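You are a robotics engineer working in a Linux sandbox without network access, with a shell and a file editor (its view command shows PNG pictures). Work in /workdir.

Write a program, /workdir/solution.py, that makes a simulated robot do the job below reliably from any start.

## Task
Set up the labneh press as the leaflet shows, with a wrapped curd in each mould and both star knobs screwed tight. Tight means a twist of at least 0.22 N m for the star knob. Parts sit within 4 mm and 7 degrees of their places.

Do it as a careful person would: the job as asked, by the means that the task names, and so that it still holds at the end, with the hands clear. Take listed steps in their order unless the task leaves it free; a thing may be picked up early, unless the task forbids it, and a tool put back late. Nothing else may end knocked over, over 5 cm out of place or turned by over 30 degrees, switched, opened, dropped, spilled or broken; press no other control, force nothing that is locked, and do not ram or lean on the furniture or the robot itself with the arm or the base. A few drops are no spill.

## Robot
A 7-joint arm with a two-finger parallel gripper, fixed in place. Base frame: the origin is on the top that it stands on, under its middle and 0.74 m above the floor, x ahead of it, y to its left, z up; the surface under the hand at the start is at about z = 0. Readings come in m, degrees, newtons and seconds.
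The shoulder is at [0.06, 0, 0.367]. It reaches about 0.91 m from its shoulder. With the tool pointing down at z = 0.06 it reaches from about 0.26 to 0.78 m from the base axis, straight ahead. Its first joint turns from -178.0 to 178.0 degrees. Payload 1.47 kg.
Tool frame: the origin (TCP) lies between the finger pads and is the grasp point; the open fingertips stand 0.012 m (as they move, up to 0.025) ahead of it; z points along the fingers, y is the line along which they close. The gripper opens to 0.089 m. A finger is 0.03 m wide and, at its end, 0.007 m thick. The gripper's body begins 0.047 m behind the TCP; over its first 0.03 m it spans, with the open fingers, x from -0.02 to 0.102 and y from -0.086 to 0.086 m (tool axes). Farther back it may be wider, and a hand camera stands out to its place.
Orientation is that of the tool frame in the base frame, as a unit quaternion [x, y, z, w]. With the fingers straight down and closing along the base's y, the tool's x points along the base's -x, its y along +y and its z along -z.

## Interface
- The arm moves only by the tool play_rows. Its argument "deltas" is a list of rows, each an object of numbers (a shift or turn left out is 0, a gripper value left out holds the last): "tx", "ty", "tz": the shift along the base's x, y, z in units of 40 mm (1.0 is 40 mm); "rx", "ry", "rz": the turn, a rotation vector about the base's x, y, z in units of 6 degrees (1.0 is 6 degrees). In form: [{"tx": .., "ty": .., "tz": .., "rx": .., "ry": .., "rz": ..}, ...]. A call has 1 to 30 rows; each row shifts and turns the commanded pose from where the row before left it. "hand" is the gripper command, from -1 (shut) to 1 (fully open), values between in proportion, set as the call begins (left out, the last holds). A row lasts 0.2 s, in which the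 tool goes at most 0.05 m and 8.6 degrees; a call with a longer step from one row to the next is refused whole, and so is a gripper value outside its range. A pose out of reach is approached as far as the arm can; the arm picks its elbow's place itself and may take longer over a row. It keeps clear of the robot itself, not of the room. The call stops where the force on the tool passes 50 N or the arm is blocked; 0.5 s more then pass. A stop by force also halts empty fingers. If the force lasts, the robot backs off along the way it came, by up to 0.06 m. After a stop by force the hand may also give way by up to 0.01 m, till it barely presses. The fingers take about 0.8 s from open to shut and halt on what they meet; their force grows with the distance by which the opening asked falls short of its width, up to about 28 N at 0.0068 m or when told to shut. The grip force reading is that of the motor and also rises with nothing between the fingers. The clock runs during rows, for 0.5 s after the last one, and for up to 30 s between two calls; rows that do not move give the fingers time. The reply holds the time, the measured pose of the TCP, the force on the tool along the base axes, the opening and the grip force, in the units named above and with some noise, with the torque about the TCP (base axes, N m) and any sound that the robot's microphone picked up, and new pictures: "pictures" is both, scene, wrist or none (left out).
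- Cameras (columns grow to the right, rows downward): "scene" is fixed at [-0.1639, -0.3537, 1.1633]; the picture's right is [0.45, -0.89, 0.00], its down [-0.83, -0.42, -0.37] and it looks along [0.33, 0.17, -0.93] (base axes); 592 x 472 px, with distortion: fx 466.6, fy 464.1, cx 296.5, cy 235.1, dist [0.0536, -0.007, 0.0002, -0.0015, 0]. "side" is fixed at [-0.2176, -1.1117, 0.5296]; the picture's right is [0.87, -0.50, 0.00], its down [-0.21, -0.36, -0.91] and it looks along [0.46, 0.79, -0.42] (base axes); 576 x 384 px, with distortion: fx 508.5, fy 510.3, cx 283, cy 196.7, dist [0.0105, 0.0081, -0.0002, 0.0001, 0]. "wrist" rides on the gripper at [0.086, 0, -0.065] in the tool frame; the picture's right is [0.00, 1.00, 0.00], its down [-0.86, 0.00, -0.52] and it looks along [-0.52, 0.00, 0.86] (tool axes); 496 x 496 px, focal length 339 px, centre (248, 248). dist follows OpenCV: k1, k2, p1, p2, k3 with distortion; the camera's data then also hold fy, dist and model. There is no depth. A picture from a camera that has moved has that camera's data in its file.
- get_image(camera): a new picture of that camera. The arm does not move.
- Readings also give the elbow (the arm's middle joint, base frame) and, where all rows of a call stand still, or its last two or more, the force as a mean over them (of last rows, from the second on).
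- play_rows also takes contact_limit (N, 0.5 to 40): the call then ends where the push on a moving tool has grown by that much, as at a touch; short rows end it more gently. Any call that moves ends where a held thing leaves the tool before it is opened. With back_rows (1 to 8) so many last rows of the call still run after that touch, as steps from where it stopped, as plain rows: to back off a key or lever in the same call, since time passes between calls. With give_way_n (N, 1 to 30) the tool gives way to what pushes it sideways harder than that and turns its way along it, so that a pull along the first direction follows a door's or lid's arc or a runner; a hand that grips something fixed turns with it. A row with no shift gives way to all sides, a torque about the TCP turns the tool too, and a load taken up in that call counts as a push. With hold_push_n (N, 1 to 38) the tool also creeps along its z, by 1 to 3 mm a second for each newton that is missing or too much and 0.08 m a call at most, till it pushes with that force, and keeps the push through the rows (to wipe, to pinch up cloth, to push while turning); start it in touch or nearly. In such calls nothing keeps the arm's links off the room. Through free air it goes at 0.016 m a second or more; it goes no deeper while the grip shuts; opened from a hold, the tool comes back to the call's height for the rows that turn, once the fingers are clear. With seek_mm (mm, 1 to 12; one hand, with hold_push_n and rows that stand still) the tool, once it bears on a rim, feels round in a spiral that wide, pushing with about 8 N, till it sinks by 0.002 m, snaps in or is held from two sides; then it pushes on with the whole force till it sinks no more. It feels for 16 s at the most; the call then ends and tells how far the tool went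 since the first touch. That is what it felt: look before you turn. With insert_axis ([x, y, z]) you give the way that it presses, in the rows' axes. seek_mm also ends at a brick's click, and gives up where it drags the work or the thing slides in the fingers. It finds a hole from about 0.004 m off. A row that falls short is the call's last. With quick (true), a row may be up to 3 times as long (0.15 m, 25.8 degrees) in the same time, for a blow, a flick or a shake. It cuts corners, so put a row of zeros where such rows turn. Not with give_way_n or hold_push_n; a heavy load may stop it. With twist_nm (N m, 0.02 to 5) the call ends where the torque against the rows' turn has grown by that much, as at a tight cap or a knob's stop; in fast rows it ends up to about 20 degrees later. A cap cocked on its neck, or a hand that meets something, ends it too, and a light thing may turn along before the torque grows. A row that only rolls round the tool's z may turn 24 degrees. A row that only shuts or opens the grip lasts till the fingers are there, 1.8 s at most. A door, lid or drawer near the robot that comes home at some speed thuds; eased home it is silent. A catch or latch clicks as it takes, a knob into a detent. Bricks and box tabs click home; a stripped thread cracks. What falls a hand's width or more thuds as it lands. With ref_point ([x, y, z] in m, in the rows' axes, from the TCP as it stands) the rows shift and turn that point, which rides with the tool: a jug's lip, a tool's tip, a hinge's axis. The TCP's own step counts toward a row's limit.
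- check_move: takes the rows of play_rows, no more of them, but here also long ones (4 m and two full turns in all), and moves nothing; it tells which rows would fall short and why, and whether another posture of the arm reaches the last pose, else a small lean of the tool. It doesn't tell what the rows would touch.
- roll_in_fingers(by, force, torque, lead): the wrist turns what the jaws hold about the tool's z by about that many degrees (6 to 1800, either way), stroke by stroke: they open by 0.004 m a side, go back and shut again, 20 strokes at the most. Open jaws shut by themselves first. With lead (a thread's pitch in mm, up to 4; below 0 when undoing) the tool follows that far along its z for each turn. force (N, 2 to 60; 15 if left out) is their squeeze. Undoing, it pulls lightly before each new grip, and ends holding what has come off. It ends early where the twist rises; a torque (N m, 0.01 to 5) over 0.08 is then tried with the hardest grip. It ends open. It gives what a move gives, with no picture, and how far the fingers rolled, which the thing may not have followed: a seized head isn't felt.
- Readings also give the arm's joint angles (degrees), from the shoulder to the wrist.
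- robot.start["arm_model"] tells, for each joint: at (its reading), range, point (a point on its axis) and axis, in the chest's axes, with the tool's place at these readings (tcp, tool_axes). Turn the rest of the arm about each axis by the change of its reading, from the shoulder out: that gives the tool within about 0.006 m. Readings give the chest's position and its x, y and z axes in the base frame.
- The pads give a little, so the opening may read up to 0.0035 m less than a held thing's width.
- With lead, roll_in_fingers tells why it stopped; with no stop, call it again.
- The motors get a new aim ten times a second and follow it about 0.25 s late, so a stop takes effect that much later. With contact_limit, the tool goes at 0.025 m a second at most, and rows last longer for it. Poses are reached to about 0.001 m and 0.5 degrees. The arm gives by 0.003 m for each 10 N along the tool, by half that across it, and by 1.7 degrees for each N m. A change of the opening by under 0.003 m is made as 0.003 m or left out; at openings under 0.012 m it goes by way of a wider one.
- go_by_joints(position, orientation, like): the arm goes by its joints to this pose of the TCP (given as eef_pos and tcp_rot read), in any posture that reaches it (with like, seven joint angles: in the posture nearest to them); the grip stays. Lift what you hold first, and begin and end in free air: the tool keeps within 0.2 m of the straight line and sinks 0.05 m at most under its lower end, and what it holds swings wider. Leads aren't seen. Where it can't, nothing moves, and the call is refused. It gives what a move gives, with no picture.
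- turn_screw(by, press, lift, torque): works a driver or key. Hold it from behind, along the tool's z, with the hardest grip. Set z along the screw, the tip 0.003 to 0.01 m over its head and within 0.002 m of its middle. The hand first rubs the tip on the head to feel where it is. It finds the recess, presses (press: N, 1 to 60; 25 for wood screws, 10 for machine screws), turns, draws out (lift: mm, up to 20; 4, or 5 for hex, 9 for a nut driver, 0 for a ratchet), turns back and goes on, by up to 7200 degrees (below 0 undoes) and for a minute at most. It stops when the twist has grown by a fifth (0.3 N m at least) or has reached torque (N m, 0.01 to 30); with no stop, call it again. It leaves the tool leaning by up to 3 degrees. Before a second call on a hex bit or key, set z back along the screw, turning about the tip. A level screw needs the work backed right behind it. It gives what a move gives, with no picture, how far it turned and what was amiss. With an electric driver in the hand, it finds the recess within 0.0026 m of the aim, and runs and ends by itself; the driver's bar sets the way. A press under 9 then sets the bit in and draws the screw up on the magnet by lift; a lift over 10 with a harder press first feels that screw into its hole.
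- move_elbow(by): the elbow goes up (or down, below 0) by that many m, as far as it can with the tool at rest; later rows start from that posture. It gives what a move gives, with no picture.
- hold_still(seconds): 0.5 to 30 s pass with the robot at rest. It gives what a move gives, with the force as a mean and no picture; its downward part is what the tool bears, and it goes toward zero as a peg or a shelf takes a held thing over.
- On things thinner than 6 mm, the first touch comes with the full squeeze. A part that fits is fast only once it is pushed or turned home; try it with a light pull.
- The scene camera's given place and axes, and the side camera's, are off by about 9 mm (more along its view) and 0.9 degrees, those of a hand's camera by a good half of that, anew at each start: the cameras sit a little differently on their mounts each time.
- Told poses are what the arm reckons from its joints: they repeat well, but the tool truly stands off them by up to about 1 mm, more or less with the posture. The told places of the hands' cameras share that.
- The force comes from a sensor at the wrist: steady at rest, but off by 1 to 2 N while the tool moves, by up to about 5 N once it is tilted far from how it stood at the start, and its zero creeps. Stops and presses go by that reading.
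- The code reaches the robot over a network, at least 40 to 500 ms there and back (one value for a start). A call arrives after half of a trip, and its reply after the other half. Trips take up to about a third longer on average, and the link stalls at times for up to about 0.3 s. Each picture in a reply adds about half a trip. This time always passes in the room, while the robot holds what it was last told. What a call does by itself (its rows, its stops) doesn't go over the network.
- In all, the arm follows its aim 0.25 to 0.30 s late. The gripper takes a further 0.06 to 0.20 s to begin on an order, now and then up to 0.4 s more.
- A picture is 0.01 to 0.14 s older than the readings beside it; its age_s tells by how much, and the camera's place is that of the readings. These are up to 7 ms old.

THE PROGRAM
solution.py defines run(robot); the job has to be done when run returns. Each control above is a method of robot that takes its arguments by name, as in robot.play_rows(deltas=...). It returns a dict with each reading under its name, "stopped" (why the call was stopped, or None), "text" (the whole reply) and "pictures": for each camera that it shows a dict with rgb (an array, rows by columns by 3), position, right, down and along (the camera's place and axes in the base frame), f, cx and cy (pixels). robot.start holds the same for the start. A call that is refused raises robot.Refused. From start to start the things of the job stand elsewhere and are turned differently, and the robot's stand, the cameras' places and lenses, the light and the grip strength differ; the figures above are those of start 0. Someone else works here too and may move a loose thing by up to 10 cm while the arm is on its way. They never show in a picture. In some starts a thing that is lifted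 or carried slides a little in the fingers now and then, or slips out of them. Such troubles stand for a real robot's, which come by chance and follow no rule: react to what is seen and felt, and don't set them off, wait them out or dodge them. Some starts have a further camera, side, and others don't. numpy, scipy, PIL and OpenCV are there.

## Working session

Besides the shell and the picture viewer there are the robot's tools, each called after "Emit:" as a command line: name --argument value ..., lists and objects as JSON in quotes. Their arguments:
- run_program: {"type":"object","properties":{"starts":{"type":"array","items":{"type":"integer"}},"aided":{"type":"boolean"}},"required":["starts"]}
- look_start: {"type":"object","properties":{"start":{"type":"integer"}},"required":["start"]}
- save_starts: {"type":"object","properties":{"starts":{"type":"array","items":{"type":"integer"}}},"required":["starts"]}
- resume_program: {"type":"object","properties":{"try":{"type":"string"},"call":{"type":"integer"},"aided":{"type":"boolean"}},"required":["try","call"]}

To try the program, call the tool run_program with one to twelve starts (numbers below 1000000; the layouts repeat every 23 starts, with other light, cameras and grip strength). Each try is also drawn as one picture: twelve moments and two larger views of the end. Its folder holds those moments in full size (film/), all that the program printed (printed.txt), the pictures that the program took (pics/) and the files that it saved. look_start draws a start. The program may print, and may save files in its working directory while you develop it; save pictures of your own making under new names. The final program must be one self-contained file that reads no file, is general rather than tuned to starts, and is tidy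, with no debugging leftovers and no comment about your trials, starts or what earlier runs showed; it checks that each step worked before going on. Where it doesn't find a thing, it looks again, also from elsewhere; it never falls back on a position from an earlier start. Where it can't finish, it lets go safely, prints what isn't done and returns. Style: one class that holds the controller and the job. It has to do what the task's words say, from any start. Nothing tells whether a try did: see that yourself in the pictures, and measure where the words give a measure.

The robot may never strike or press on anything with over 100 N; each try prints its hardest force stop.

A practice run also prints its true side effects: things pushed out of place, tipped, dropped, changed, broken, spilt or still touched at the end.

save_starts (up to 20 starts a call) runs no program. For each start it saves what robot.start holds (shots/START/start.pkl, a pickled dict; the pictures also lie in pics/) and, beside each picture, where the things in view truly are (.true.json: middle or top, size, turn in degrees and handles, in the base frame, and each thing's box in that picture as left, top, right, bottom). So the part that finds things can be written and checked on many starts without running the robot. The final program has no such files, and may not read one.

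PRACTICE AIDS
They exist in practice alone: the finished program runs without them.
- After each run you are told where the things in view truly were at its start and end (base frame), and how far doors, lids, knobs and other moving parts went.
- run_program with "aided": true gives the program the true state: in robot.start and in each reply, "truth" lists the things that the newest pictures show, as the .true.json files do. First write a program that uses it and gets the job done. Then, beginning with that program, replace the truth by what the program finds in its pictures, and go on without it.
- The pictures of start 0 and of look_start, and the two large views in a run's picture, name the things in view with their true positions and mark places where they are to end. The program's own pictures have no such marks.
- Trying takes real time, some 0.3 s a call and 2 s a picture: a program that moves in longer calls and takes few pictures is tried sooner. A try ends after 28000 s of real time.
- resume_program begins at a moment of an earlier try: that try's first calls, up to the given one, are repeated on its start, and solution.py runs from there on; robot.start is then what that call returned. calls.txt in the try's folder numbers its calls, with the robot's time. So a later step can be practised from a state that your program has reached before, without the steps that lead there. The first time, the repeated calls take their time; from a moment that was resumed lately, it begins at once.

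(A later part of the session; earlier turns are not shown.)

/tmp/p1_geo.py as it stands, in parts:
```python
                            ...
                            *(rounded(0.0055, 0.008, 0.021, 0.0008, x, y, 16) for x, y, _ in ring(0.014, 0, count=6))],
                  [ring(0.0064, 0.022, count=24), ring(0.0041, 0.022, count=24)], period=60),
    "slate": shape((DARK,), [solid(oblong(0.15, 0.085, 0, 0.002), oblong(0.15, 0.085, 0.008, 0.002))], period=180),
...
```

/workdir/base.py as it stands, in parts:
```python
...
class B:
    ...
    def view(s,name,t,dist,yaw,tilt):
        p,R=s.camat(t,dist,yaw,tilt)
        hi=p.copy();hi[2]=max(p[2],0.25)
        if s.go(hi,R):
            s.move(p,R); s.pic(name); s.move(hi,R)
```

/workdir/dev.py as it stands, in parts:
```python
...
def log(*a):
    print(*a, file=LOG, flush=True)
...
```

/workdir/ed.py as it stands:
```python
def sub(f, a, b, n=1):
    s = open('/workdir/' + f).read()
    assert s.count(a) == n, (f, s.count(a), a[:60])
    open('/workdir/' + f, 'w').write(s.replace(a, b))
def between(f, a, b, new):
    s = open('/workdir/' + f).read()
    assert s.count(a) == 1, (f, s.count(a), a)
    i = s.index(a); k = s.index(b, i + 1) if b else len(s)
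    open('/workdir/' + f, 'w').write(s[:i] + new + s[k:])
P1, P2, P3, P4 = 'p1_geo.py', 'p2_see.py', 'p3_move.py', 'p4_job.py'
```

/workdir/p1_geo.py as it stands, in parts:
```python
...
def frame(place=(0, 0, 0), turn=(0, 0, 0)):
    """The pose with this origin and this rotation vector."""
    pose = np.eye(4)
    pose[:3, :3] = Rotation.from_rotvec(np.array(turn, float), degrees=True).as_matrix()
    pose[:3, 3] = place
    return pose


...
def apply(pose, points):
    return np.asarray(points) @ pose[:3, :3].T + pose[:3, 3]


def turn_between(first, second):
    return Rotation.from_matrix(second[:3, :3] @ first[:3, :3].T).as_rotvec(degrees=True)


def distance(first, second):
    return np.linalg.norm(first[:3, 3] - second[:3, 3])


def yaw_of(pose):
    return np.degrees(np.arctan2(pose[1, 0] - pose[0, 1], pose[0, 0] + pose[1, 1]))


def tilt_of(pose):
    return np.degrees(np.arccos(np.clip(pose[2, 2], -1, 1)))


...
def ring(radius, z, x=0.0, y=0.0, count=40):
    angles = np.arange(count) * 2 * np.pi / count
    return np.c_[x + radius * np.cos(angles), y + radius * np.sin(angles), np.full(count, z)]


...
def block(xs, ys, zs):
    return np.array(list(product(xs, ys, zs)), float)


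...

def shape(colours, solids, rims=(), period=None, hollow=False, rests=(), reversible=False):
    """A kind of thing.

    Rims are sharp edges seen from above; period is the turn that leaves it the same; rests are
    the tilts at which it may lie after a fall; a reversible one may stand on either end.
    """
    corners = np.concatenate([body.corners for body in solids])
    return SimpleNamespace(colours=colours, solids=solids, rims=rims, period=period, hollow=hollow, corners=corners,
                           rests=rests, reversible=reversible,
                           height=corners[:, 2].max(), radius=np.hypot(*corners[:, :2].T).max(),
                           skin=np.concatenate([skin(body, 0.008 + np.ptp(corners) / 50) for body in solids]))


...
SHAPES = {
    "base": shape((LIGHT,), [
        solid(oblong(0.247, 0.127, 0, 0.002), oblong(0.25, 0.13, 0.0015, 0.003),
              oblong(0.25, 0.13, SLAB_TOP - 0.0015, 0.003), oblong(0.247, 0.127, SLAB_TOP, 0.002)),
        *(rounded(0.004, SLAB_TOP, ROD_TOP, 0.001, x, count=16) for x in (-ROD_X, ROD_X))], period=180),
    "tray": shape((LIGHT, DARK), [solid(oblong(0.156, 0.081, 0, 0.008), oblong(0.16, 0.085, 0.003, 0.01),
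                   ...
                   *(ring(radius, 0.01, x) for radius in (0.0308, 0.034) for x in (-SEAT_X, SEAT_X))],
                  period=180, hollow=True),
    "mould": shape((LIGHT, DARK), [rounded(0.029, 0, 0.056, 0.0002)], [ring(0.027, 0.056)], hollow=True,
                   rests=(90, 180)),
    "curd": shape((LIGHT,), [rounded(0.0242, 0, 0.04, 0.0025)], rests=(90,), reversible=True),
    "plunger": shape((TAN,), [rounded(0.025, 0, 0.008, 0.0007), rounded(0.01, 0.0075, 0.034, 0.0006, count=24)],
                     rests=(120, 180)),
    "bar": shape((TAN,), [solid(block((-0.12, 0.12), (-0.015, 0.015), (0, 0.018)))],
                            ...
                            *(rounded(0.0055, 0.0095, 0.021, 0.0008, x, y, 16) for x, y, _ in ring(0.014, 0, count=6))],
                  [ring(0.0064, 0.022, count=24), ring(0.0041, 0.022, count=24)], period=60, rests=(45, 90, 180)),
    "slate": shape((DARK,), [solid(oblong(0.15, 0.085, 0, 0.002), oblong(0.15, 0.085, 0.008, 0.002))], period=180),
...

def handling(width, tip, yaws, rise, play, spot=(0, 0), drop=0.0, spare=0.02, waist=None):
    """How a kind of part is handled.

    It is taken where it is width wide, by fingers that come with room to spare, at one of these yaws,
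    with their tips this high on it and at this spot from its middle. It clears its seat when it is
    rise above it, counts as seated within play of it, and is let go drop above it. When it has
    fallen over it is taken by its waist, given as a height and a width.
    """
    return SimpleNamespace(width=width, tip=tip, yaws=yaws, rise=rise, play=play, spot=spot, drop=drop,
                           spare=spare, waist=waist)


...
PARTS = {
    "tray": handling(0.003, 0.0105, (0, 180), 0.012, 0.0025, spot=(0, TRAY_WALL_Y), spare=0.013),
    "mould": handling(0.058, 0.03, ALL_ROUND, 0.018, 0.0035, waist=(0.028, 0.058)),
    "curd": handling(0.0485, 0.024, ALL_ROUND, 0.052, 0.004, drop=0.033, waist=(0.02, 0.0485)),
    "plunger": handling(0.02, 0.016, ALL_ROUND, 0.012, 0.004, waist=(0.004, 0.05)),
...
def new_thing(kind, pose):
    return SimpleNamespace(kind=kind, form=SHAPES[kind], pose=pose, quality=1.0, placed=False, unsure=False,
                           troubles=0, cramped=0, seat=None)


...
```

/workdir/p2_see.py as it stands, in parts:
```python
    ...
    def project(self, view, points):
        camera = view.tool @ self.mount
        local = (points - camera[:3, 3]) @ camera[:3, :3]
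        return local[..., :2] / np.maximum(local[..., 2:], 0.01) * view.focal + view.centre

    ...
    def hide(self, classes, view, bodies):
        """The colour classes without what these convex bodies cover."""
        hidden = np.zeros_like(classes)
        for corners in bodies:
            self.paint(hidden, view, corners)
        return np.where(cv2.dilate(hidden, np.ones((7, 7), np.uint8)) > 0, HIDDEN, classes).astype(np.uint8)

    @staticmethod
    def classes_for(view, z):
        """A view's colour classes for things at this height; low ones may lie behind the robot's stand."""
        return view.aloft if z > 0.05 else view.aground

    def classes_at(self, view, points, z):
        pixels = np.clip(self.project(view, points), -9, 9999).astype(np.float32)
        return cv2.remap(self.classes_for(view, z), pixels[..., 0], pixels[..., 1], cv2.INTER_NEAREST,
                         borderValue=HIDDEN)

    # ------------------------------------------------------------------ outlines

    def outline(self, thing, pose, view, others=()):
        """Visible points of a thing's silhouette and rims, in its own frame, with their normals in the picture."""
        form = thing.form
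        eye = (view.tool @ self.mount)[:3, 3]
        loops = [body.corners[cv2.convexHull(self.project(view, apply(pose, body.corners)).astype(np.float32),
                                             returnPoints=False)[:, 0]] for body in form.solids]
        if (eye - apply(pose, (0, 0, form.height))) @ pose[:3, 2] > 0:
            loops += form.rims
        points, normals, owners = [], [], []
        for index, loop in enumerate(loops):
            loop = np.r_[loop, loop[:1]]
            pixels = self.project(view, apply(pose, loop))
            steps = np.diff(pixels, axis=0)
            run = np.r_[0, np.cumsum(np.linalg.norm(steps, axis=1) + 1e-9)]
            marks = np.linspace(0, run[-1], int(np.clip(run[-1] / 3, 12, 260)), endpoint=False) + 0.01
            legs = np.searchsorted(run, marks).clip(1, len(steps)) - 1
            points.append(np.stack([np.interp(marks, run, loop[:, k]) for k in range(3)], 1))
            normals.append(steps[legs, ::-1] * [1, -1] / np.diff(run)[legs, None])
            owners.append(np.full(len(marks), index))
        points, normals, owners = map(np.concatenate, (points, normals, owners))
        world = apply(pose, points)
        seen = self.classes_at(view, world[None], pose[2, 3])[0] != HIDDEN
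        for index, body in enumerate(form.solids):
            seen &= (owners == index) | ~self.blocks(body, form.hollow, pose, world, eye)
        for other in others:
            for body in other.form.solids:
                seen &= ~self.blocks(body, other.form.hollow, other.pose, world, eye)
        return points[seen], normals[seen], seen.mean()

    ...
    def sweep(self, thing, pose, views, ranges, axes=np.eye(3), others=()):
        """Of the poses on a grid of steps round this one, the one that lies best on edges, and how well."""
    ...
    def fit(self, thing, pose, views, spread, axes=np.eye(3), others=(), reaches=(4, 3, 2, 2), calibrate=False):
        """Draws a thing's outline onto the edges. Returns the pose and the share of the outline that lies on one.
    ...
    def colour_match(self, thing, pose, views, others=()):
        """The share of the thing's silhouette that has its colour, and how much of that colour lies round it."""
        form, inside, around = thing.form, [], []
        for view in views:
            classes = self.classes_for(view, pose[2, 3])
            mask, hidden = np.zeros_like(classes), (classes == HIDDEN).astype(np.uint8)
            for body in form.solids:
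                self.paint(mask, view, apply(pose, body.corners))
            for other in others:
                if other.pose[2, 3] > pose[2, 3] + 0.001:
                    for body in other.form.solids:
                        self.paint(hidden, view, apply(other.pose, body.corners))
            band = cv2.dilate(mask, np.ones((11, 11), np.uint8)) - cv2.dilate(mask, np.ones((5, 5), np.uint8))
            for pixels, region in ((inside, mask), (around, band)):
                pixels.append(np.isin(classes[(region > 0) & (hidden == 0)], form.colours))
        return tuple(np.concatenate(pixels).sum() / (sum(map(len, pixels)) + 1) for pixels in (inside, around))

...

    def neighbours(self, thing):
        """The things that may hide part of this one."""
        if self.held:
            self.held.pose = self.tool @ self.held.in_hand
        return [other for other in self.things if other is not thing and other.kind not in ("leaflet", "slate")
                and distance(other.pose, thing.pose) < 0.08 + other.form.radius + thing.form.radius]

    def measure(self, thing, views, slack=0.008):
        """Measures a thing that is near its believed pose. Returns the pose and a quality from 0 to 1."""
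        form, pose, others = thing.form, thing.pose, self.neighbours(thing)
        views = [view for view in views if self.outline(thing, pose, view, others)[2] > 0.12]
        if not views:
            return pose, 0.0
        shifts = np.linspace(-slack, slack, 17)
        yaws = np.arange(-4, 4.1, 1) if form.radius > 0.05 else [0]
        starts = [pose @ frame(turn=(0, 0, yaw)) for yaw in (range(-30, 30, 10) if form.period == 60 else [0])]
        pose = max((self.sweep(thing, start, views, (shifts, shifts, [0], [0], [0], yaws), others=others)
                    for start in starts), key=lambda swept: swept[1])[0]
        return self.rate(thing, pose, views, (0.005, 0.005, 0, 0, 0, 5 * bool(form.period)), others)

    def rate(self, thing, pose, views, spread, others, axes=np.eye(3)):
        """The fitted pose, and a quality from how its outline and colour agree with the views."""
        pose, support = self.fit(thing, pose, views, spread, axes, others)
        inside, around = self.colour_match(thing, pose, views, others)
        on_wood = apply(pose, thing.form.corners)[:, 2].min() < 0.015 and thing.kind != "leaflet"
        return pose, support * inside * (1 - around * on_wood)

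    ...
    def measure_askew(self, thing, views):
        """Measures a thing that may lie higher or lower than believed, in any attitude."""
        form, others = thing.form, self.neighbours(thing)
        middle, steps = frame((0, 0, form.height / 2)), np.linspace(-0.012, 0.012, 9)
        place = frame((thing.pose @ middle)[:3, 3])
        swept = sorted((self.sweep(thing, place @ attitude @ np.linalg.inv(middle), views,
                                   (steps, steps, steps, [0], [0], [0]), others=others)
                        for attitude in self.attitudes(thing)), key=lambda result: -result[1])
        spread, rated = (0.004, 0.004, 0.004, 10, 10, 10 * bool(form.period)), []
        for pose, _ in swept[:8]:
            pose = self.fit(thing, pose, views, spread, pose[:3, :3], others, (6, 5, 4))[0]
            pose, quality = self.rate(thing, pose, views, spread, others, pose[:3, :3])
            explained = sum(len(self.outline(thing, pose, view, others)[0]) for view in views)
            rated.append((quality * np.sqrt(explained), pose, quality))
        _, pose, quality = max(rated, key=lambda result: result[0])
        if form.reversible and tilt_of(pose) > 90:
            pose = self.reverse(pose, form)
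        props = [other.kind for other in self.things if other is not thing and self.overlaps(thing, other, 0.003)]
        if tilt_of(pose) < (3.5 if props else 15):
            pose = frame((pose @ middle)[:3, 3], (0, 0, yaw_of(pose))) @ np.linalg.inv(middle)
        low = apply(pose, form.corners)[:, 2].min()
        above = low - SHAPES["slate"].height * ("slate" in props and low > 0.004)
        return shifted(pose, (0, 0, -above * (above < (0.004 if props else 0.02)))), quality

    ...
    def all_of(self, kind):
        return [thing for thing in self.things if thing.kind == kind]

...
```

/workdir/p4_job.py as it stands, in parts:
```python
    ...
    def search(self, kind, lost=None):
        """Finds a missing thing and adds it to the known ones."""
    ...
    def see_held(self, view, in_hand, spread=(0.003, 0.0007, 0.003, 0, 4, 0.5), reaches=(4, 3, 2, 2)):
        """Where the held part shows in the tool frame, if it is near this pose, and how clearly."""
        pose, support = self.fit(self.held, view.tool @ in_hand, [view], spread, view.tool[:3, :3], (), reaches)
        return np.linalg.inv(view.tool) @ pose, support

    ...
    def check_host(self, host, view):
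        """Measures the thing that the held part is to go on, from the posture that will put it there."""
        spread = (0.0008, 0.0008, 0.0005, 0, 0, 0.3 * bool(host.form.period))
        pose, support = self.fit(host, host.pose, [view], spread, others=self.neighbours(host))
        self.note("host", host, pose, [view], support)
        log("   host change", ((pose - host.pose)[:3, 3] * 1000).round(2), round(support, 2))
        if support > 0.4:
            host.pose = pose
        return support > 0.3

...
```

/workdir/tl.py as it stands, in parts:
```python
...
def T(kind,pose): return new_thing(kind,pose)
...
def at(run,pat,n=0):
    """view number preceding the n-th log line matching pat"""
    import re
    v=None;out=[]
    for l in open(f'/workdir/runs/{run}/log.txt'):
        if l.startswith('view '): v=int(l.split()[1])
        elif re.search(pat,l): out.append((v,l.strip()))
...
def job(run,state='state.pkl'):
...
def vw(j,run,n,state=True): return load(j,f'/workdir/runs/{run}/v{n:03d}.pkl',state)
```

View /workdir/pics/x.png

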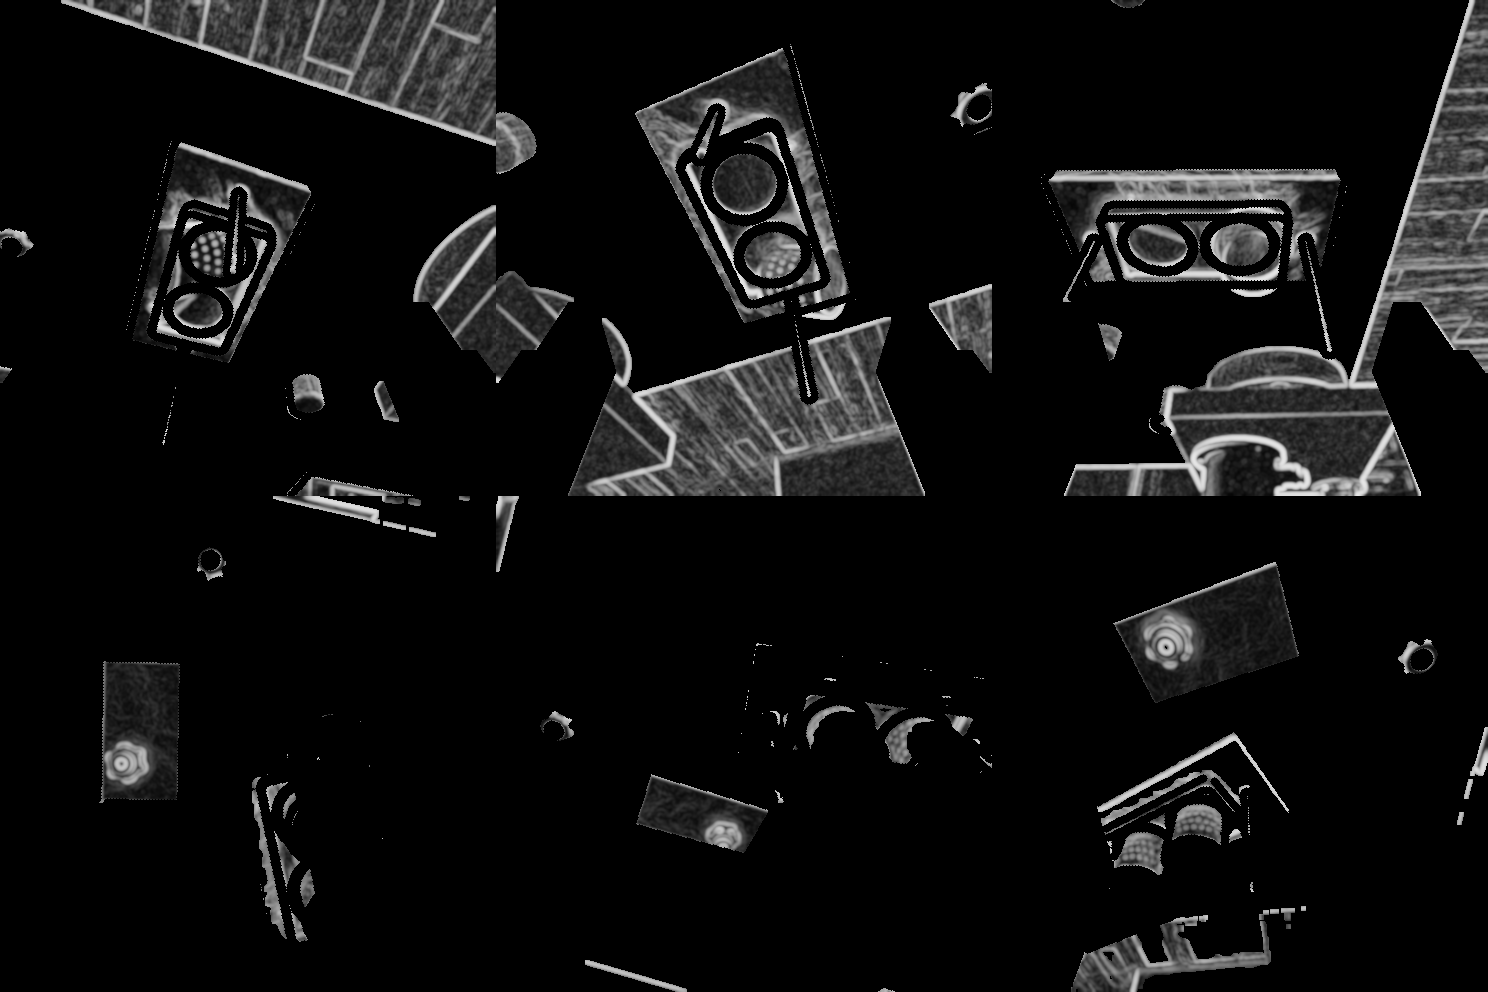

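```bash
cd /workdir && cat > a.py <<'E'
from tl import *
def erase(j,view,form):
    known=np.zeros_like(view.aloft)
    for t in j.things:
        for x,y in j.project(view,apply(t.pose,j.outline(t,t.pose,view,j.neighbours(t))[0])).astype(int):
            cv2.circle(known,(int(x),int(y)),2,1,-1)
    near=cv2.dilate(np.isin(view.aloft,form.colours).astype(np.uint8),np.ones((5,5),np.uint8))
    return SimpleNamespace(**{**vars(view),'tensor':view.tensor*(near*(1-known))[...,None]})
def atts(form):
    for tilt in range(0,91 if form.reversible else 181,20):
        count=1+int(17*np.sin(np.radians(tilt)))
        for h in np.arange(count)*360/count: yield frame(turn=(0,0,h))@frame(turn=(0,tilt,0))
ims=[]
for run,st,ns,kind,hk,true in (('027_start44','state100_rec.pkl',(25,26,27),'mould','base',(0.026,-0.354,0.067)),('027_start35','state457_rec.pkl',(85,86,87),'knob','slate',(0.293,-0.467,0.019))):
  for er in (1,0):
    j=job(run,st);V=[vw(j,run,n) for n in ns];form=SHAPES[kind];host=j.all_of(hk)[0]
    j.things=[t for t in j.things if t.pose[2,3]<.1 or t.kind!=kind]
    E=[erase(j,v,form) for v in V] if er else V
    th=T(kind,np.eye(4));mid=frame((0,0,form.height/2));t0=time.time();R=[]
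    top=host.form.solids[0].corners.max(0);s=np.linspace(-.03,.03,13)
    for x,y in product(np.arange(-top[0]+.03,top[0],.06),np.arange(-top[1]+.03,top[1]-.01,.06)):
        c=host.pose@frame((x,y,top[2]+.04))
        R+=[j.sweep(th,c@a@np.linalg.inv(mid),E,(s,s,s,[0],[0],[0])) for a in atts(form)]
    R.sort(key=lambda r:-r[1]);print(kind,er,time.time()-t0,len(R))
    for p,sc in R[:6]:
        th.pose=p;o=j.neighbours(th);sp=(.004,.004,.004,10,10,10*bool(form.period))
        p2=j.fit(th,p,V,sp,p[:3,:3],o,(6,5,4))[0];p2,q=j.rate(th,p2,V,sp,o,p2[:3,:3])
        print(round(sc,3),(((p@mid)[:3,3]-true)*1e3).round(),round(tilt_of(p)),'->',round(q,2),(((p2@mid)[:3,3]-true)*1e3).round(),round(tilt_of(p2)))
E
python3 a.py
```

```text
mould 1 52.809757232666016 800
0.464 [  2.  20. -33.] 40 -> 0.0 [  2.  20. -31.] 44
0.459 [ 82.  16. -28.] 120 -> 0.02 [ 79.  16. -26.] 117
0.453 [ 2. -0.  2.] 120 -> 0.69 [-1. -1.  1.] 123
0.45 [ 97.  16. -33.] 140 -> 0.03 [100.  14. -28.] 135
0.45 [ 87.   6. -33.] 140 -> 0.01 [ 88.   3. -27.] 139
0.448 [ 87.   6. -33.] 40 -> 0.07 [ 84.   7. -28.] 38
mould 0 48.774189472198486 800
0.659 [ 96.  21. -33.] 120 -> 0.02 [ 94.  19. -33.] 115
0.655 [ 97.  21. -33.] 120 -> 0.02 [ 95.  19. -34.] 115
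0.621 [ 92.  11. -33.] 120 -> 0.01 [ 93.  11. -34.] 121
0.621 [ 92.  16. -33.] 100 -> 0.02 [ 91.  13. -33.] 99
0.617 [ 87.  21. -33.] 140 -> 0.04 [ 86.  21. -31.] 144
0.617 [ 96.  21. -33.] 140 -> 0.02 [ 94.  21. -37.] 136
knob 1 10.81086540222168 200
0.513 [-4. -2. -1.] 40 -> 0.05 [ 0. -0. -8.] 8
0.506 [ 1. -2. -1.] 20 -> 0.05 [ 1. -0. -9.] 6
0.502 [ 1. -2. -1.] 20 -> 0.04 [-1. -1. -2.] 18
0.497 [-4. -2. -1.] 40 -> 0.02 [-2. -1. -5.] 25
0.497 [ 1. -7. -1.] 40 -> 0.05 [ 2. -1. -8.] 13
0.492 [ 1. -2. -1.] 0 -> 0.06 [ 1. -0. -9.] 3
knob 0 10.878235816955566 200
0.527 [ 1. -2. -1.] 20 -> 0.05 [ 1. -0. -9.] 6
0.516 [ 1. -2. -1.] 20 -> 0.04 [-1. -1. -2.] 18
0.513 [-4. -2. -1.] 40 -> 0.05 [ 0. -0. -8.] 8
0.512 [ 1. -2. -1.] 0 -> 0.06 [ 1. -0. -9.] 3
0.51 [ 1. -7. -1.] 40 -> 0.05 [ 2. -1. -8.] 13
0.504 [ 6. -2. -1.] 40 -> 0.06 [ 2. -0. -8.] 11
```

```bash
cd /workdir && cat > a.py <<'E'
import re,glob,numpy as np
tot=0
for f in sorted(glob.glob('runs/0[12]*/log.txt')):
    t=0;tg=None;kind=None;p=pg=None
    for l in open(f):
        m=re.search(r"#(\d+) t(\d+) (\w+?)\d* .*?\[([-\d., e]+)\] F ",l)
        if m:
            t=int(m[2]);p=np.array(eval(m[4]))
            if 'left the tool' in l or 'left the' in l: print(f[5:-8],kind,'OUT after',t-tg,'s dist %.2f z %.2f'%(np.linalg.norm((p-pg)[:2]),p[2]))
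        if l.startswith('   bias'): tg=t;pg=p;tot+=1
        if l.startswith('held '): kind=l.split()[1]
        if l.startswith('   slide'):
            v=[float(x) for x in re.findall(r'-?\d+\.\d*',l)]
            if np.linalg.norm(v[:3])>3 or np.linalg.norm(v[3:])>3: print(f[5:-8],kind,'slide',v)
print(tot)
E
python3 a.py
```

```text
015_start0 curd slide [10.01, -0.0, 11.59, 0.0, 3.44, -0.0]
015_start0 curd slide [12.58, 0.0, 11.41, 0.0, 10.67, -0.0]
015_start0 curd slide [11.62, -0.0, 12.14, 0.0, 0.06, 0.0]
015_start0 curd slide [8.83, -0.0, 11.01, 0.0, -9.23, -0.0]
015_start2 curd slide [10.29, -0.0, 13.36, 0.0, 11.46, -0.0]
015_start2 curd slide [16.72, -0.0, 7.47, -0.0, 15.5, 0.0]
015_start2 curd slide [-9.3, 0.0, -9.32, -0.0, 7.12, 0.0]
016_start0 mould OUT after 9 s dist 0.51 z 0.12
016_start1 curd OUT after 3 s dist 0.00 z 0.10
016_start1 collar OUT after 2 s dist 0.00 z 0.07
016_start1 knob OUT after 67 s dist 0.33 z 0.25
016_start3 tray slide [-0.37, -0.0, 5.6, -0.0, 0.38, -0.0]
016_start3 mould OUT after 45 s dist 0.40 z 0.05
016_start3 curd OUT after 52 s dist 0.18 z 0.05
016_start6 curd OUT after 6 s dist 0.19 z 0.14
016_start7 mould OUT after 39 s dist 0.77 z 0.05
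016_start7 curd OUT after 33 s dist 0.32 z 0.05
018_start1 curd OUT after 16 s dist 0.27 z 0.05
018_start1 knob slide [-6.27, 0.15, 13.68, -0.0, 10.26, 0.0]
018_start1 knob OUT after 12 s dist 0.16 z 0.21
018_start3 mould OUT after 11 s dist 0.01 z 0.08
018_start3 mould slide [3.72, -0.07, -0.28, -0.0, -2.05, -0.06]
018_start3 mould OUT after 13 s dist 0.01 z 0.08
018_start6 curd OUT after 6 s dist 0.07 z 0.12
018_start6 curd slide [-0.26, 0.22, 4.93, -0.0, -1.09, -0.01]
021_start1 curd OUT after 7 s dist 0.17 z 0.14
021_start1 curd slide [0.2, -0.07, 7.99, -0.0, 0.54, -0.01]
021_start40 bar slide [-1.74, 0.02, -3.1, 0.0, -3.97, 0.09]
025_start25 plunger slide [0.36, 0.22, 0.53, -0.0, 3.12, 0.01]
025_start25 bar slide [-1.13, 0.2, -2.83, 0.0, -4.78, -0.1]
025_start25 bar slide [-1.68, 0.05, -2.8, 0.0, -5.37, 0.04]
025_start25 bar slide [1.09, 0.03, 0.49, 0.0, 3.18, -0.04]
025_start30 mould OUT after 12 s dist 0.26 z 0.15
025_start30 bar OUT after 6 s dist 0.20 z 0.15
025_start35 tray OUT after 5 s dist 0.11 z 0.11
025_start35 mould slide [0.06, 0.04, 5.63, -0.0, -0.11, -0.03]
025_start44 tray slide [-1.39, -0.31, 7.22, 0.0, 0.17, -0.31]
025_start44 plunger OUT after 2 s dist 0.00 z 0.07
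025_start44 plunger slide [-0.04, 0.01, 8.27, -0.0, -1.54, 0.0]
025_start44 bar OUT after 2 s dist 0.00 z 0.07
025_start44 bar OUT after 6 s dist 0.18 z 0.13
026_start35 mould slide [-0.04, 0.02, 3.28, -0.0, 0.03, -0.01]
026_start35 plunger slide [0.35, 0.1, 4.57, -0.0, 1.67, -0.01]
026_start35 bar slide [0.25, 0.05, 4.78, 0.0, 3.07, -0.12]
026_start35 collar OUT after 7 s dist 0.19 z 0.16
026_start39 mould slide [0.95, -0.01, 6.01, 0.0, 0.29, 0.0]
026_start39 curd OUT after 13 s dist 0.25 z 0.32
026_start45 mould OUT after 35 s dist 0.15 z 0.05
026_start50 curd OUT after 61 s dist 0.27 z 0.06
026_start51 curd OUT after 42 s dist 0.30 z 0.05
026_start60 curd OUT after 22 s dist 0.22 z 0.05
026_start60 bar slide [-0.77, -0.05, -0.98, 0.0, -3.39, 0.27]
027_start35 mould slide [0.39, 0.02, 4.1, 0.0, 0.45, -0.01]
027_start35 curd OUT after 12 s dist 0.15 z 0.12
027_start35 knob OUT after 7 s dist 0.25 z 0.18
027_start39 curd OUT after 13 s dist 0.15 z 0.13
027_start39 curd slide [0.14, 0.03, 6.25, -0.0, 0.08, 0.02]
027_start39 curd slide [0.26, 0.03, 6.0, 0.0, 1.15, 0.06]
027_start44 tray slide [-0.31, -0.27, 5.19, 0.0, 0.18, 0.12]
027_start44 mould OUT after 19 s dist 0.64 z 0.19
027_start49 mould slide [0.06, 0.09, 5.44, 0.0, -0.01, 0.03]
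027_start49 mould slide [-0.01, -0.14, 5.48, 0.0, 0.0, 0.05]
027_start49 plunger OUT after 8 s dist 0.43 z 0.14
027_start56 tray slide [-0.28, -0.33, 10.32, 0.0, -0.24, -0.76]
027_start64 tray slide [-0.54, 0.46, 12.48, 0.0, -0.52, -0.56]
525
```

```bash
cd /workdir && cat > a.py <<'E'
from tl import *
import os
for run in sorted(os.listdir('runs')):
    if run[:3] not in('025','026','027'): continue
    L=at(run,r'^held tray')
    j=job(run)
    seems=np.eye(4)
    for i,(n,l) in enumerate(L[:3]):
        v=vw(j,run,n);k,ih=v.p['held'];th=T('tray',v.tool@ih);j.held=th
        if i==0:
            s0,c=j.see_held(v,ih,(0.003,0.0007,0.003,3,4,.5));seems=np.linalg.inv(ih)@s0
            print(run,'first',round(c,2),((s0-ih)[:3,3]*1e3).round(1),turn_between(ih,s0).round(1),end=' | ');continue
        b=ih@seems;st=np.linspace(-.014,.014,15)
        sw=j.sweep(th,v.tool@b,[v],(st,[0],np.linspace(-.004,.018,12),np.arange(-9,10,3),np.arange(-9,10,3),[0]),v.tool[:3,:3])[0]
        for s in (b,np.linalg.inv(v.tool)@sw):
            s1,c=j.see_held(v,s,(0.003,0.0007,0.003,3,4,.5))
            print(round(c,2),((s1-b)[:3,3]*1e3).round(1),turn_between(b,s1).round(1),end=' ')
        print(l.split('true')[-1],end='')
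    print()
E
python3 a.py
```

```text
025_start25 first 0.91 [-1.1  0.8  0.3] [-0.2 -0.2  0.8] | 0.83 [ 0.  -0.3  0.7] [1.1 0.  0. ] 0.83 [ 0.  -0.3  0.7] [1.2 0.  0. ]  tilt 1 yaw 136.0
025_start30 first 0.8 [ 0.1 -0.8  0.3] [-0.   0.1 -0.4] | 0.86 [ 0.4 -0.4  0.2] [ 0.9  0.4 -0. ] 0.86 [ 0.4 -0.4  0.2] [ 0.9  0.4 -0. ]  tilt 1 yaw 138.0
025_start32 first 0.8 [ 0.3  0.1 -1. ] [-0.6  1.  -0.3] | 0.82 [-0.2 -0.5  0.7] [ 1.3 -0.5  0.3] 0.82 [-0.2 -0.5  0.7] [ 1.3 -0.5  0.3]  tilt 1 yaw 118.0
025_start35 first 0.59 [-0.4 -0.6  0.9] [ 0.5 -0.9  0.3] | 0.77 [ 0.4 -0.5 -0.5] [-0.6  1.  -0.5] 0.77 [ 0.4 -0.5 -0.5] [-0.6  1.  -0.5]  tilt 0 yaw 154.00.8 [ 0.4 -0.8  0. ] [ 0.   1.  -0.4] 0.79 [ 0.4 -0.7  0. ] [-0.   1.  -0.4]  tilt 1 yaw 114.0
025_start38 first 0.86 [ 0.1  1.1 -0. ] [0.2 0.1 0.1] | 0.87 [0.  0.4 1.3] [-1.5  0.3  0.2] 0.87 [0.  0.4 1.3] [-1.6  0.3  0.2]  tilt 2 yaw -89.0

025_start43 first 0.83 [ 1.2 -0.4 -0.1] [-0.5  0.5 -0.4] | 0.84 [ 0.2 -0.4  0.8] [ 1.4 -0.1  0. ] 0.83 [ 0.2 -0.4  0.8] [ 1.4 -0.1  0. ]  tilt 1 yaw -91.0
025_start44 first 0.86 [ 0.2 -0.8 -0.2] [-0.1  0.1 -0.4] | 0.4 [-0.6  0.6  2.2] [-1.3 -1.5  0.1] 0.86 [-0.2 -1.1  5.5] [ 3.  -0.1  0.1]  tilt 3 yaw -3.00.66 [ 0.1 -0.2 -0.4] [ 1.2  0.  -0. ] 0.66 [ 0.1 -0.2 -0.4] [ 1.2  0.  -0. ]  tilt 3 yaw -3.0
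026_start35 first 0.78 [ 0.5 -0.9  0.3] [-0.1  0.5 -0.1] | 0.8 [-0.2 -0.2  0.5] [0.6 0.  0.2] 0.8 [-0.2 -0.2  0.5] [0.6 0.  0.2]  tilt 1 yaw 114.0
026_start39 first 0.8 [0.1 0.  1.2] [-0.4 -0.1 -0. ] | 0.83 [-0.1 -0.4  0.7] [1.1 0.1 0.2] 0.83 [-0.1 -0.4  0.7] [1.2 0.1 0.2]  tilt 1 yaw 2.0
026_start45 first 0.91 [ 0.1 -0.6  0.2] [-0.1  0.6 -0.1] | 0.84 [-0.1 -0.2  0.4] [0.8 0.  0.2] 0.84 [-0.1 -0.2  0.4] [0.8 0.  0.2]  tilt 1 yaw 82.0
026_start46 first 0.79 [-0.  -0.1 -0.8] [-0.3 -0.5  0.2] | 0.85 [ 0.3 -0.5  1. ] [ 1.4  0.1 -0.1] 0.86 [ 0.3 -0.4  1. ] [ 1.4  0.1 -0.1]  tilt 1 yaw 153.0
026_start50 first 0.89 [-0.2 -0.5 -0.1] [-0.2  0.4  0.1] | 0.84 [ 0.1 -0.4  0.7] [ 1.3 -0.1  0. ] 0.84 [ 0.1 -0.4  0.7] [ 1.3 -0.1  0. ]  tilt 1 yaw -21.0
026_start51 first 0.82 [-0.1  0.8  0.1] [0.5 0.1 0. ] | 0.84 [0.1 0.3 0.8] [-1.2  0.  -0.1] 0.84 [0.1 0.3 0.7] [-1.2  0.  -0.1]  tilt 1 yaw 172.0
026_start57 first 0.89 [ 0.3 -0.9 -0.7] [0.2 0.3 0.1] | 0.87 [ 0.3 -0.4  0.5] [ 0.8  0.2 -0.2] 0.87 [ 0.3 -0.4  0.5] [ 0.8  0.2 -0.2]  tilt 1 yaw -99.0
026_start60 first 0.03 [ 0.3 -0.2 -0.4] [-0.6 -1.5  0.1] | 0.45 [-0.2 -0.7 -0.1] [-0.5  0.1  0.5] 0.75 [-0.8 -0.2  0.9] [ 0.2  2.  -0.1]  tilt 0 yaw -116.00.53 [-1.4  0.2  2. ] [ 0.7  0.6 -0. ] 0.51 [-1.9 -0.8  3.1] [ 4.1  0.4 -0.2]  tilt 2 yaw -121.0
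027_start35 first 0.79 [-0.1 -0.8  0.4] [-0.2  0.2 -0.1] | 0.81 [-0.2 -0.2  0.5] [ 0.6 -0.   0.2] 0.81 [-0.2 -0.2  0.5] [ 0.6 -0.   0.2]  tilt 1 yaw 114.0
027_start39 first 0.81 [-0.1 -0.   0.8] [-0.5  0.5 -0. ] | 0.76 [-0.  -0.6  0.9] [1.5 0.1 0.2] 0.77 [-0.  -0.6  0.9] [1.6 0.1 0.2]  tilt 1 yaw 1.0
027_start44 first 0.86 [ 0.  -0.8  1. ] [-0.5  0.1 -0.4] | 0.49 [-0.9  0.1  1.5] [-0.7 -1.9  0.1] 0.84 [-0.6 -0.7  4.4] [ 2.2 -0.1  0.5]  tilt 2 yaw -3.00.83 [-0.3 -0.4 -0.8] [ 2.2 -0.3  0.4] 0.83 [-0.3 -0.4 -0.8] [ 2.2 -0.3  0.4]  tilt 2 yaw -3.0
027_start49 first 0.77 [-0.1  0.7  0.5] [0.3 0.2 0.2] | 0.76 [-0.1  0.2  0.7] [-0.9  0.  -0.1] 0.76 [-0.1  0.2  0.7] [-0.9  0.  -0.1]  tilt 1 yaw 112.0
027_start54 first 0.88 [-0.   0.6  0.2] [ 0.4  0.1 -0. ] | 0.85 [0.2 0.4 0.5] [-0.9 -0.2 -0. ] 0.84 [0.2 0.4 0.5] [-0.9 -0.2 -0. ]  tilt 0 yaw 2.0
027_start56 first 0.84 [-0.2  0.7  0.6] [0.4 0.2 0.1] | 0.27 [ 0.1  0.4 -0.8] [-1.1  1.1 -0.1] 0.8 [0.4 1.5 6.6] [-4.2 -0.  -0.2]  tilt 4 yaw -167.00.56 [-0.2 -0.1  0.2] [-0.6 -0.3 -0.3] 0.56 [-0.2 -0.1  0.2] [-0.6 -0.3 -0.3]  tilt 4 yaw -167.0
027_start59 first 0.83 [ 0.4 -0.4  0.3] [-0.2  0.2 -0.1] | 0.81 [-0.1 -0.2  0.6] [0.9 0.  0.1] 0.8 [-0.1 -0.3  0.6] [0.9 0.  0.1]  tilt 1 yaw 152.0
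027_start64 first 0.91 [-0.2 -0.2  0.5] [ 0.6  0.2 -0.1] | 0.26 [-0.5  0.1  0.2] [-0.4  0.1  0.2] 0.61 [-0.2  0.3 12.4] [-1.8  0.3  0.3]  tilt 6 yaw 73.00.62 [ 0.1  0.4 -0.7] [-1.8 -0.1  0. ] 0.62 [ 0.1  0.4 -0.7] [-1.8 -0.1  0. ]  tilt 5 yaw 72.0
```

```bash
cd /workdir && mkdir -p old/c7 && cp p?_*.py old/c7/ && cat > a.py <<'E'
from ed import *
# shapes without rests
sub(P1,'hollow=False, rests=(), reversible=False):','hollow=False, reversible=False):')
sub(P1,'''    Rims are sharp edges seen from above; period is the turn that leaves it the same; rests are
    the tilts at which it may lie after a fall; a reversible one may stand on either end.
''','''    Rims are sharp edges seen from above; period is the turn that leaves it the same; a reversible
    one may stand on either end.
''')
sub(P1,'''                           rests=rests, reversible=reversible,
                           height=corners[:, 2].max(), radius=np.hypot(*corners[:, :2].T).max(),''','''                           reversible=reversible, height=corners[:, 2].max(), radius=np.hypot(*corners[:, :2].T).max(),''')
sub(P1,''' hollow=True,
                   rests=(90, 180)),''',' hollow=True),')
sub(P1,'0.0025)], rests=(90,), reversible','0.0025)], reversible')
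sub(P1,'''count=24)],
                     rests=(120, 180)),''','count=24)]),')
sub(P1,'''count=24)],
                    rests=(90,), reversible=True),''','count=24)], reversible=True),')
sub(P1,', period=60, rests=(45, 90, 180)),',', period=60),')
sub(P1,'drop=0.0, spare=0.02, waist=None):','drop=0.0, spare=0.02, slant=7, waist=None):')
sub(P1,'''    rise above it, counts as seated within play of it, and is let go drop above it. When it has
    fallen over it is taken by its waist, given as a height and a width.''','''    rise above it, counts as seated within play and slant of it, and is let go drop above it. When
    it has fallen over it is taken by its waist, given as a height and a width.''')
sub(P1,'spare=spare, waist=waist)','spare=spare, slant=slant, waist=waist)')
sub(P1,'spare=0.013),','spare=0.013, slant=2),')
sub(P1,'drop=0.033, waist','drop=0.033, slant=25, waist')

sub(P2,'''            band = cv2.dilate(mask, np.ones((11, 11), np.uint8)) - cv2.dilate(mask, np.ones((5, 5), np.uint8))
''','''            band = cv2.dilate(mask, np.ones((11, 11), np.uint8)) - cv2.dilate(mask, np.ones((5, 5), np.uint8))
            band = self.hide(band, view, [apply(other.pose, other.form.solids[0].corners)
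                                          for other in (*others, *self.all_of("slate"))])
''')
between(P2,'''    @staticmethod
    def attitudes''','''        if form.reversible and tilt_of(pose) > 90:''','''    @staticmethod
    def attitudes(thing, step):
        """The ways, about a step apart, in which a thing may be turned; a long one only leans."""
        form, yaw = thing.form, yaw_of(thing.pose)
        for tilt in range(0, 29, step // 2) if form.radius > 0.05 else range(0, 91 if form.reversible else 181, step):
            count = 1 + int(210 / step * abs(np.sin(np.radians(tilt))) ** 0.5)
            for heading in np.arange(count) * 360 / count:
                for spin in range(0, 60, step) if form.period == 60 else [yaw - heading]:
                    yield frame(turn=(0, 0, heading)) @ frame(turn=(0, tilt, 0)) @ frame(turn=(0, 0, spin))

    def tumble(self, thing, middle, views, steps, turn_step, others=()):
        """For each attitude of a thing, the pose with its middle near this one that lies best on edges."""
        return [self.sweep(thing, frame(middle) @ attitude @ frame((0, 0, -thing.form.height / 2)), views,
                           (steps, steps, steps, [0], [0], [0]), others=others)
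                for attitude in self.attitudes(thing, turn_step)]

    def best_fit(self, thing, swept, views, count):
        """Fits so many of the swept poses. Returns the one that explains the most edges, and its quality."""
        spread, rated = (0.004, 0.004, 0.004, 10, 10, 10 * bool(thing.form.period)), []
        for pose, _ in sorted(swept, key=lambda result: -result[1])[:count]:
            others = self.neighbours(thing, pose)
            pose = self.fit(thing, pose, views, spread, pose[:3, :3], others, (6, 5, 4))[0]
            pose, quality = self.rate(thing, pose, views, spread, others, pose[:3, :3])
            explained = sum(len(self.outline(thing, pose, view, others)[0]) for view in views)
            rated.append((quality * np.sqrt(explained), pose, quality))
        return max(rated, key=lambda result: result[0])[1:]

    def measure_askew(self, thing, views):
        """Measures a thing that may lie higher or lower than believed, in any attitude."""
        form, middle = thing.form, frame((0, 0, thing.form.height / 2))
        swept = self.tumble(thing, (thing.pose @ middle)[:3, 3], views, np.linspace(-0.012, 0.012, 9), 15,
                            self.neighbours(thing, thing.pose))
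        pose, quality = self.best_fit(thing, swept, views, 16)
''')
sub(P2,'''    def neighbours(self, thing):
        """The things that may hide part of this one."""''','''    def neighbours(self, thing, pose):
        """The things that may hide part of this one at this pose."""''')
sub(P2,'distance(other.pose, thing.pose) < 0.08','distance(other.pose, pose) < 0.08')
sub(P2,'thing.form, thing.pose, self.neighbours(thing)','thing.form, thing.pose, self.neighbours(thing, thing.pose)')
sub(P4,'others=self.neighbours(host))','others=self.neighbours(host, host.pose))')
sub(P2,'''    @staticmethod
    def overlaps(''','''    def unexplained(self, view, colours):
        """The view with only those edges that border on these colours and belong to no known thing."""
        keep = cv2.dilate(np.isin(view.aloft, colours).astype(np.uint8), np.ones((5, 5), np.uint8))
        for thing in self.things:
            points = self.outline(thing, thing.pose, view, self.neighbours(thing, thing.pose))[0]
            for pixel in self.project(view, apply(thing.pose, points)).round().astype(int):
                cv2.circle(keep, pixel.tolist(), 2, 0, -1)
        return SimpleNamespace(**{**vars(view), "tensor": view.tensor * keep[..., None]})

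    def detect_on(self, host, lost, views):
        """What the views show of a lost thing on top of another, against which its colour may not stand out."""
        thing, reach = new_thing(lost.kind, lost.pose), 0.03
        edges, swept = [self.unexplained(view, thing.form.colours) for view in views], []
        x, y, z = host.form.solids[0].corners.max(0)
        for middle in block(np.arange(reach - x, x, 2 * reach), np.arange(reach - y, y - 0.01, 2 * reach),
                            np.arange(z + reach, host.form.height + 0.04, 2 * reach)):
            swept += self.tumble(thing, apply(host.pose, middle), edges, np.linspace(-reach, reach, 13), 22)
        thing.pose, thing.quality = self.best_fit(thing, swept, views, 40)
        return thing

    @staticmethod
    def overlaps(''')
E
python3 a.py; cat > a.py <<'E'
from tl import *
for run,st,ns,kind,hk,true in (('027_start44','state100_rec.pkl',(25,26,27),'mould','base',(0.026,-0.354,0.067)),('027_start35','state457_rec.pkl',(85,86,87),'knob','slate',(0.293,-0.467,0.019))):
    j=job(run,st);V=[vw(j,run,n) for n in ns];host=j.all_of(hk)[0];t0=time.time()
    th=j.detect_on(host,T(kind,np.eye(4)),V);c=lambda p:((apply(p,(0,0,th.form.height/2))-true)*1e3).round(1)
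    print(kind,round(time.time()-t0),th.quality,c(th.pose),tilt_of(th.pose));t0=time.time()
    p,q=j.measure_askew(th,V);print('  ',round(time.time()-t0),q,c(p),tilt_of(p))
E
python3 a.py
```

```text
mould 93 0.4992250591402235 [ 84.3  12.8 -42.7] 25.772261411510375
   2 0.8066567372534363 [ 80.7  15.1 -28.8] 152.28937157273054
knob 21 0.7616968716389413 [1.4 0.1 0. ] 176.72293389707278
   11 0.6722270961556724 [ 1.1  0.  -8. ] 0.0
```

```bash
cd /workdir && cat > b.py <<'E'
from ed import *
sub(P2,'''        if (eye - apply(pose, (0, 0, form.height))) @ pose[:3, 2] > 0:
            loops += form.rims
''','''        level = (eye - pose[:3, 3]) @ pose[:3, 2]
        loops += [rim for rim in form.rims if (level > form.height if rim[0, 2] else level < 0)]
''')
sub(P1,'''                  [ring(0.0064, 0.022, count=24), ring(0.0041, 0.022, count=24)], period=60),''',
'''                  [ring(0.0064, 0.022, count=24), *(ring(0.0041, z, count=24) for z in (0, 0.022))], period=60),''')
sub(P1,'Rims are sharp edges seen from above; period is the turn that leaves it the same; a reversible\n    one may stand on either end.','Rims are sharp edges on its top or underside; period is the turn that leaves it the same; a\n    reversible one may stand on either end.')
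between(P2,'''    def best_fit''','''    def measure_askew''','''    def likelihood(self, thing, pose, slack):
        """From 1 down to 0, as a thing at this pose would reach deeper than the slack into the table or another."""
        points = apply(pose, thing.form.skin)
        depth = max(0, -points[:, 2].min())
        for other in self.things:
            if other is not thing and not other.form.hollow:
                faces = other.form.solids[0].faces
                depth = max(depth, -(apply(np.linalg.inv(other.pose), points) @ faces[:, :3].T + faces[:, 3]).max(1).min())
        return 1 / (1 + (depth / slack) ** 4)

    def best_fit(self, thing, swept, views, count):
        """Fits so many of the swept poses. Returns the one that explains the most edges, and its quality."""
        spread, rated = (0.004, 0.004, 0.004, 10, 10, 10 * bool(thing.form.period)), []
        for pose, _ in sorted(swept, key=lambda result: -result[1] * self.likelihood(thing, result[0], 0.009))[:count]:
            others = self.neighbours(thing, pose)
            pose = self.fit(thing, pose, views, spread, pose[:3, :3], others, (6, 5, 4))[0]
            pose, quality = self.rate(thing, pose, views, spread, others, pose[:3, :3])
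            quality *= self.likelihood(thing, pose, 0.0045)
            explained = sum(len(self.outline(thing, pose, view, others)[0]) for view in views)
            rated.append((quality * np.sqrt(explained), pose, quality))
        return max(rated, key=lambda result: result[0])[1:]

''')
E
python3 b.py; python3 a.py
```

```text
mould 94 0.3948551757854925 [ 2.  -2.9  5.5] 65.12308929560484
   3 0.5879963886707938 [-0.9 -0.2  0.2] 57.01158112637223
knob 22 0.7644160245265771 [1.1 0.1 0. ] 179.406028182937
   12 0.756865838466509 [1.  0.  0.1] 179.5312462917416
```

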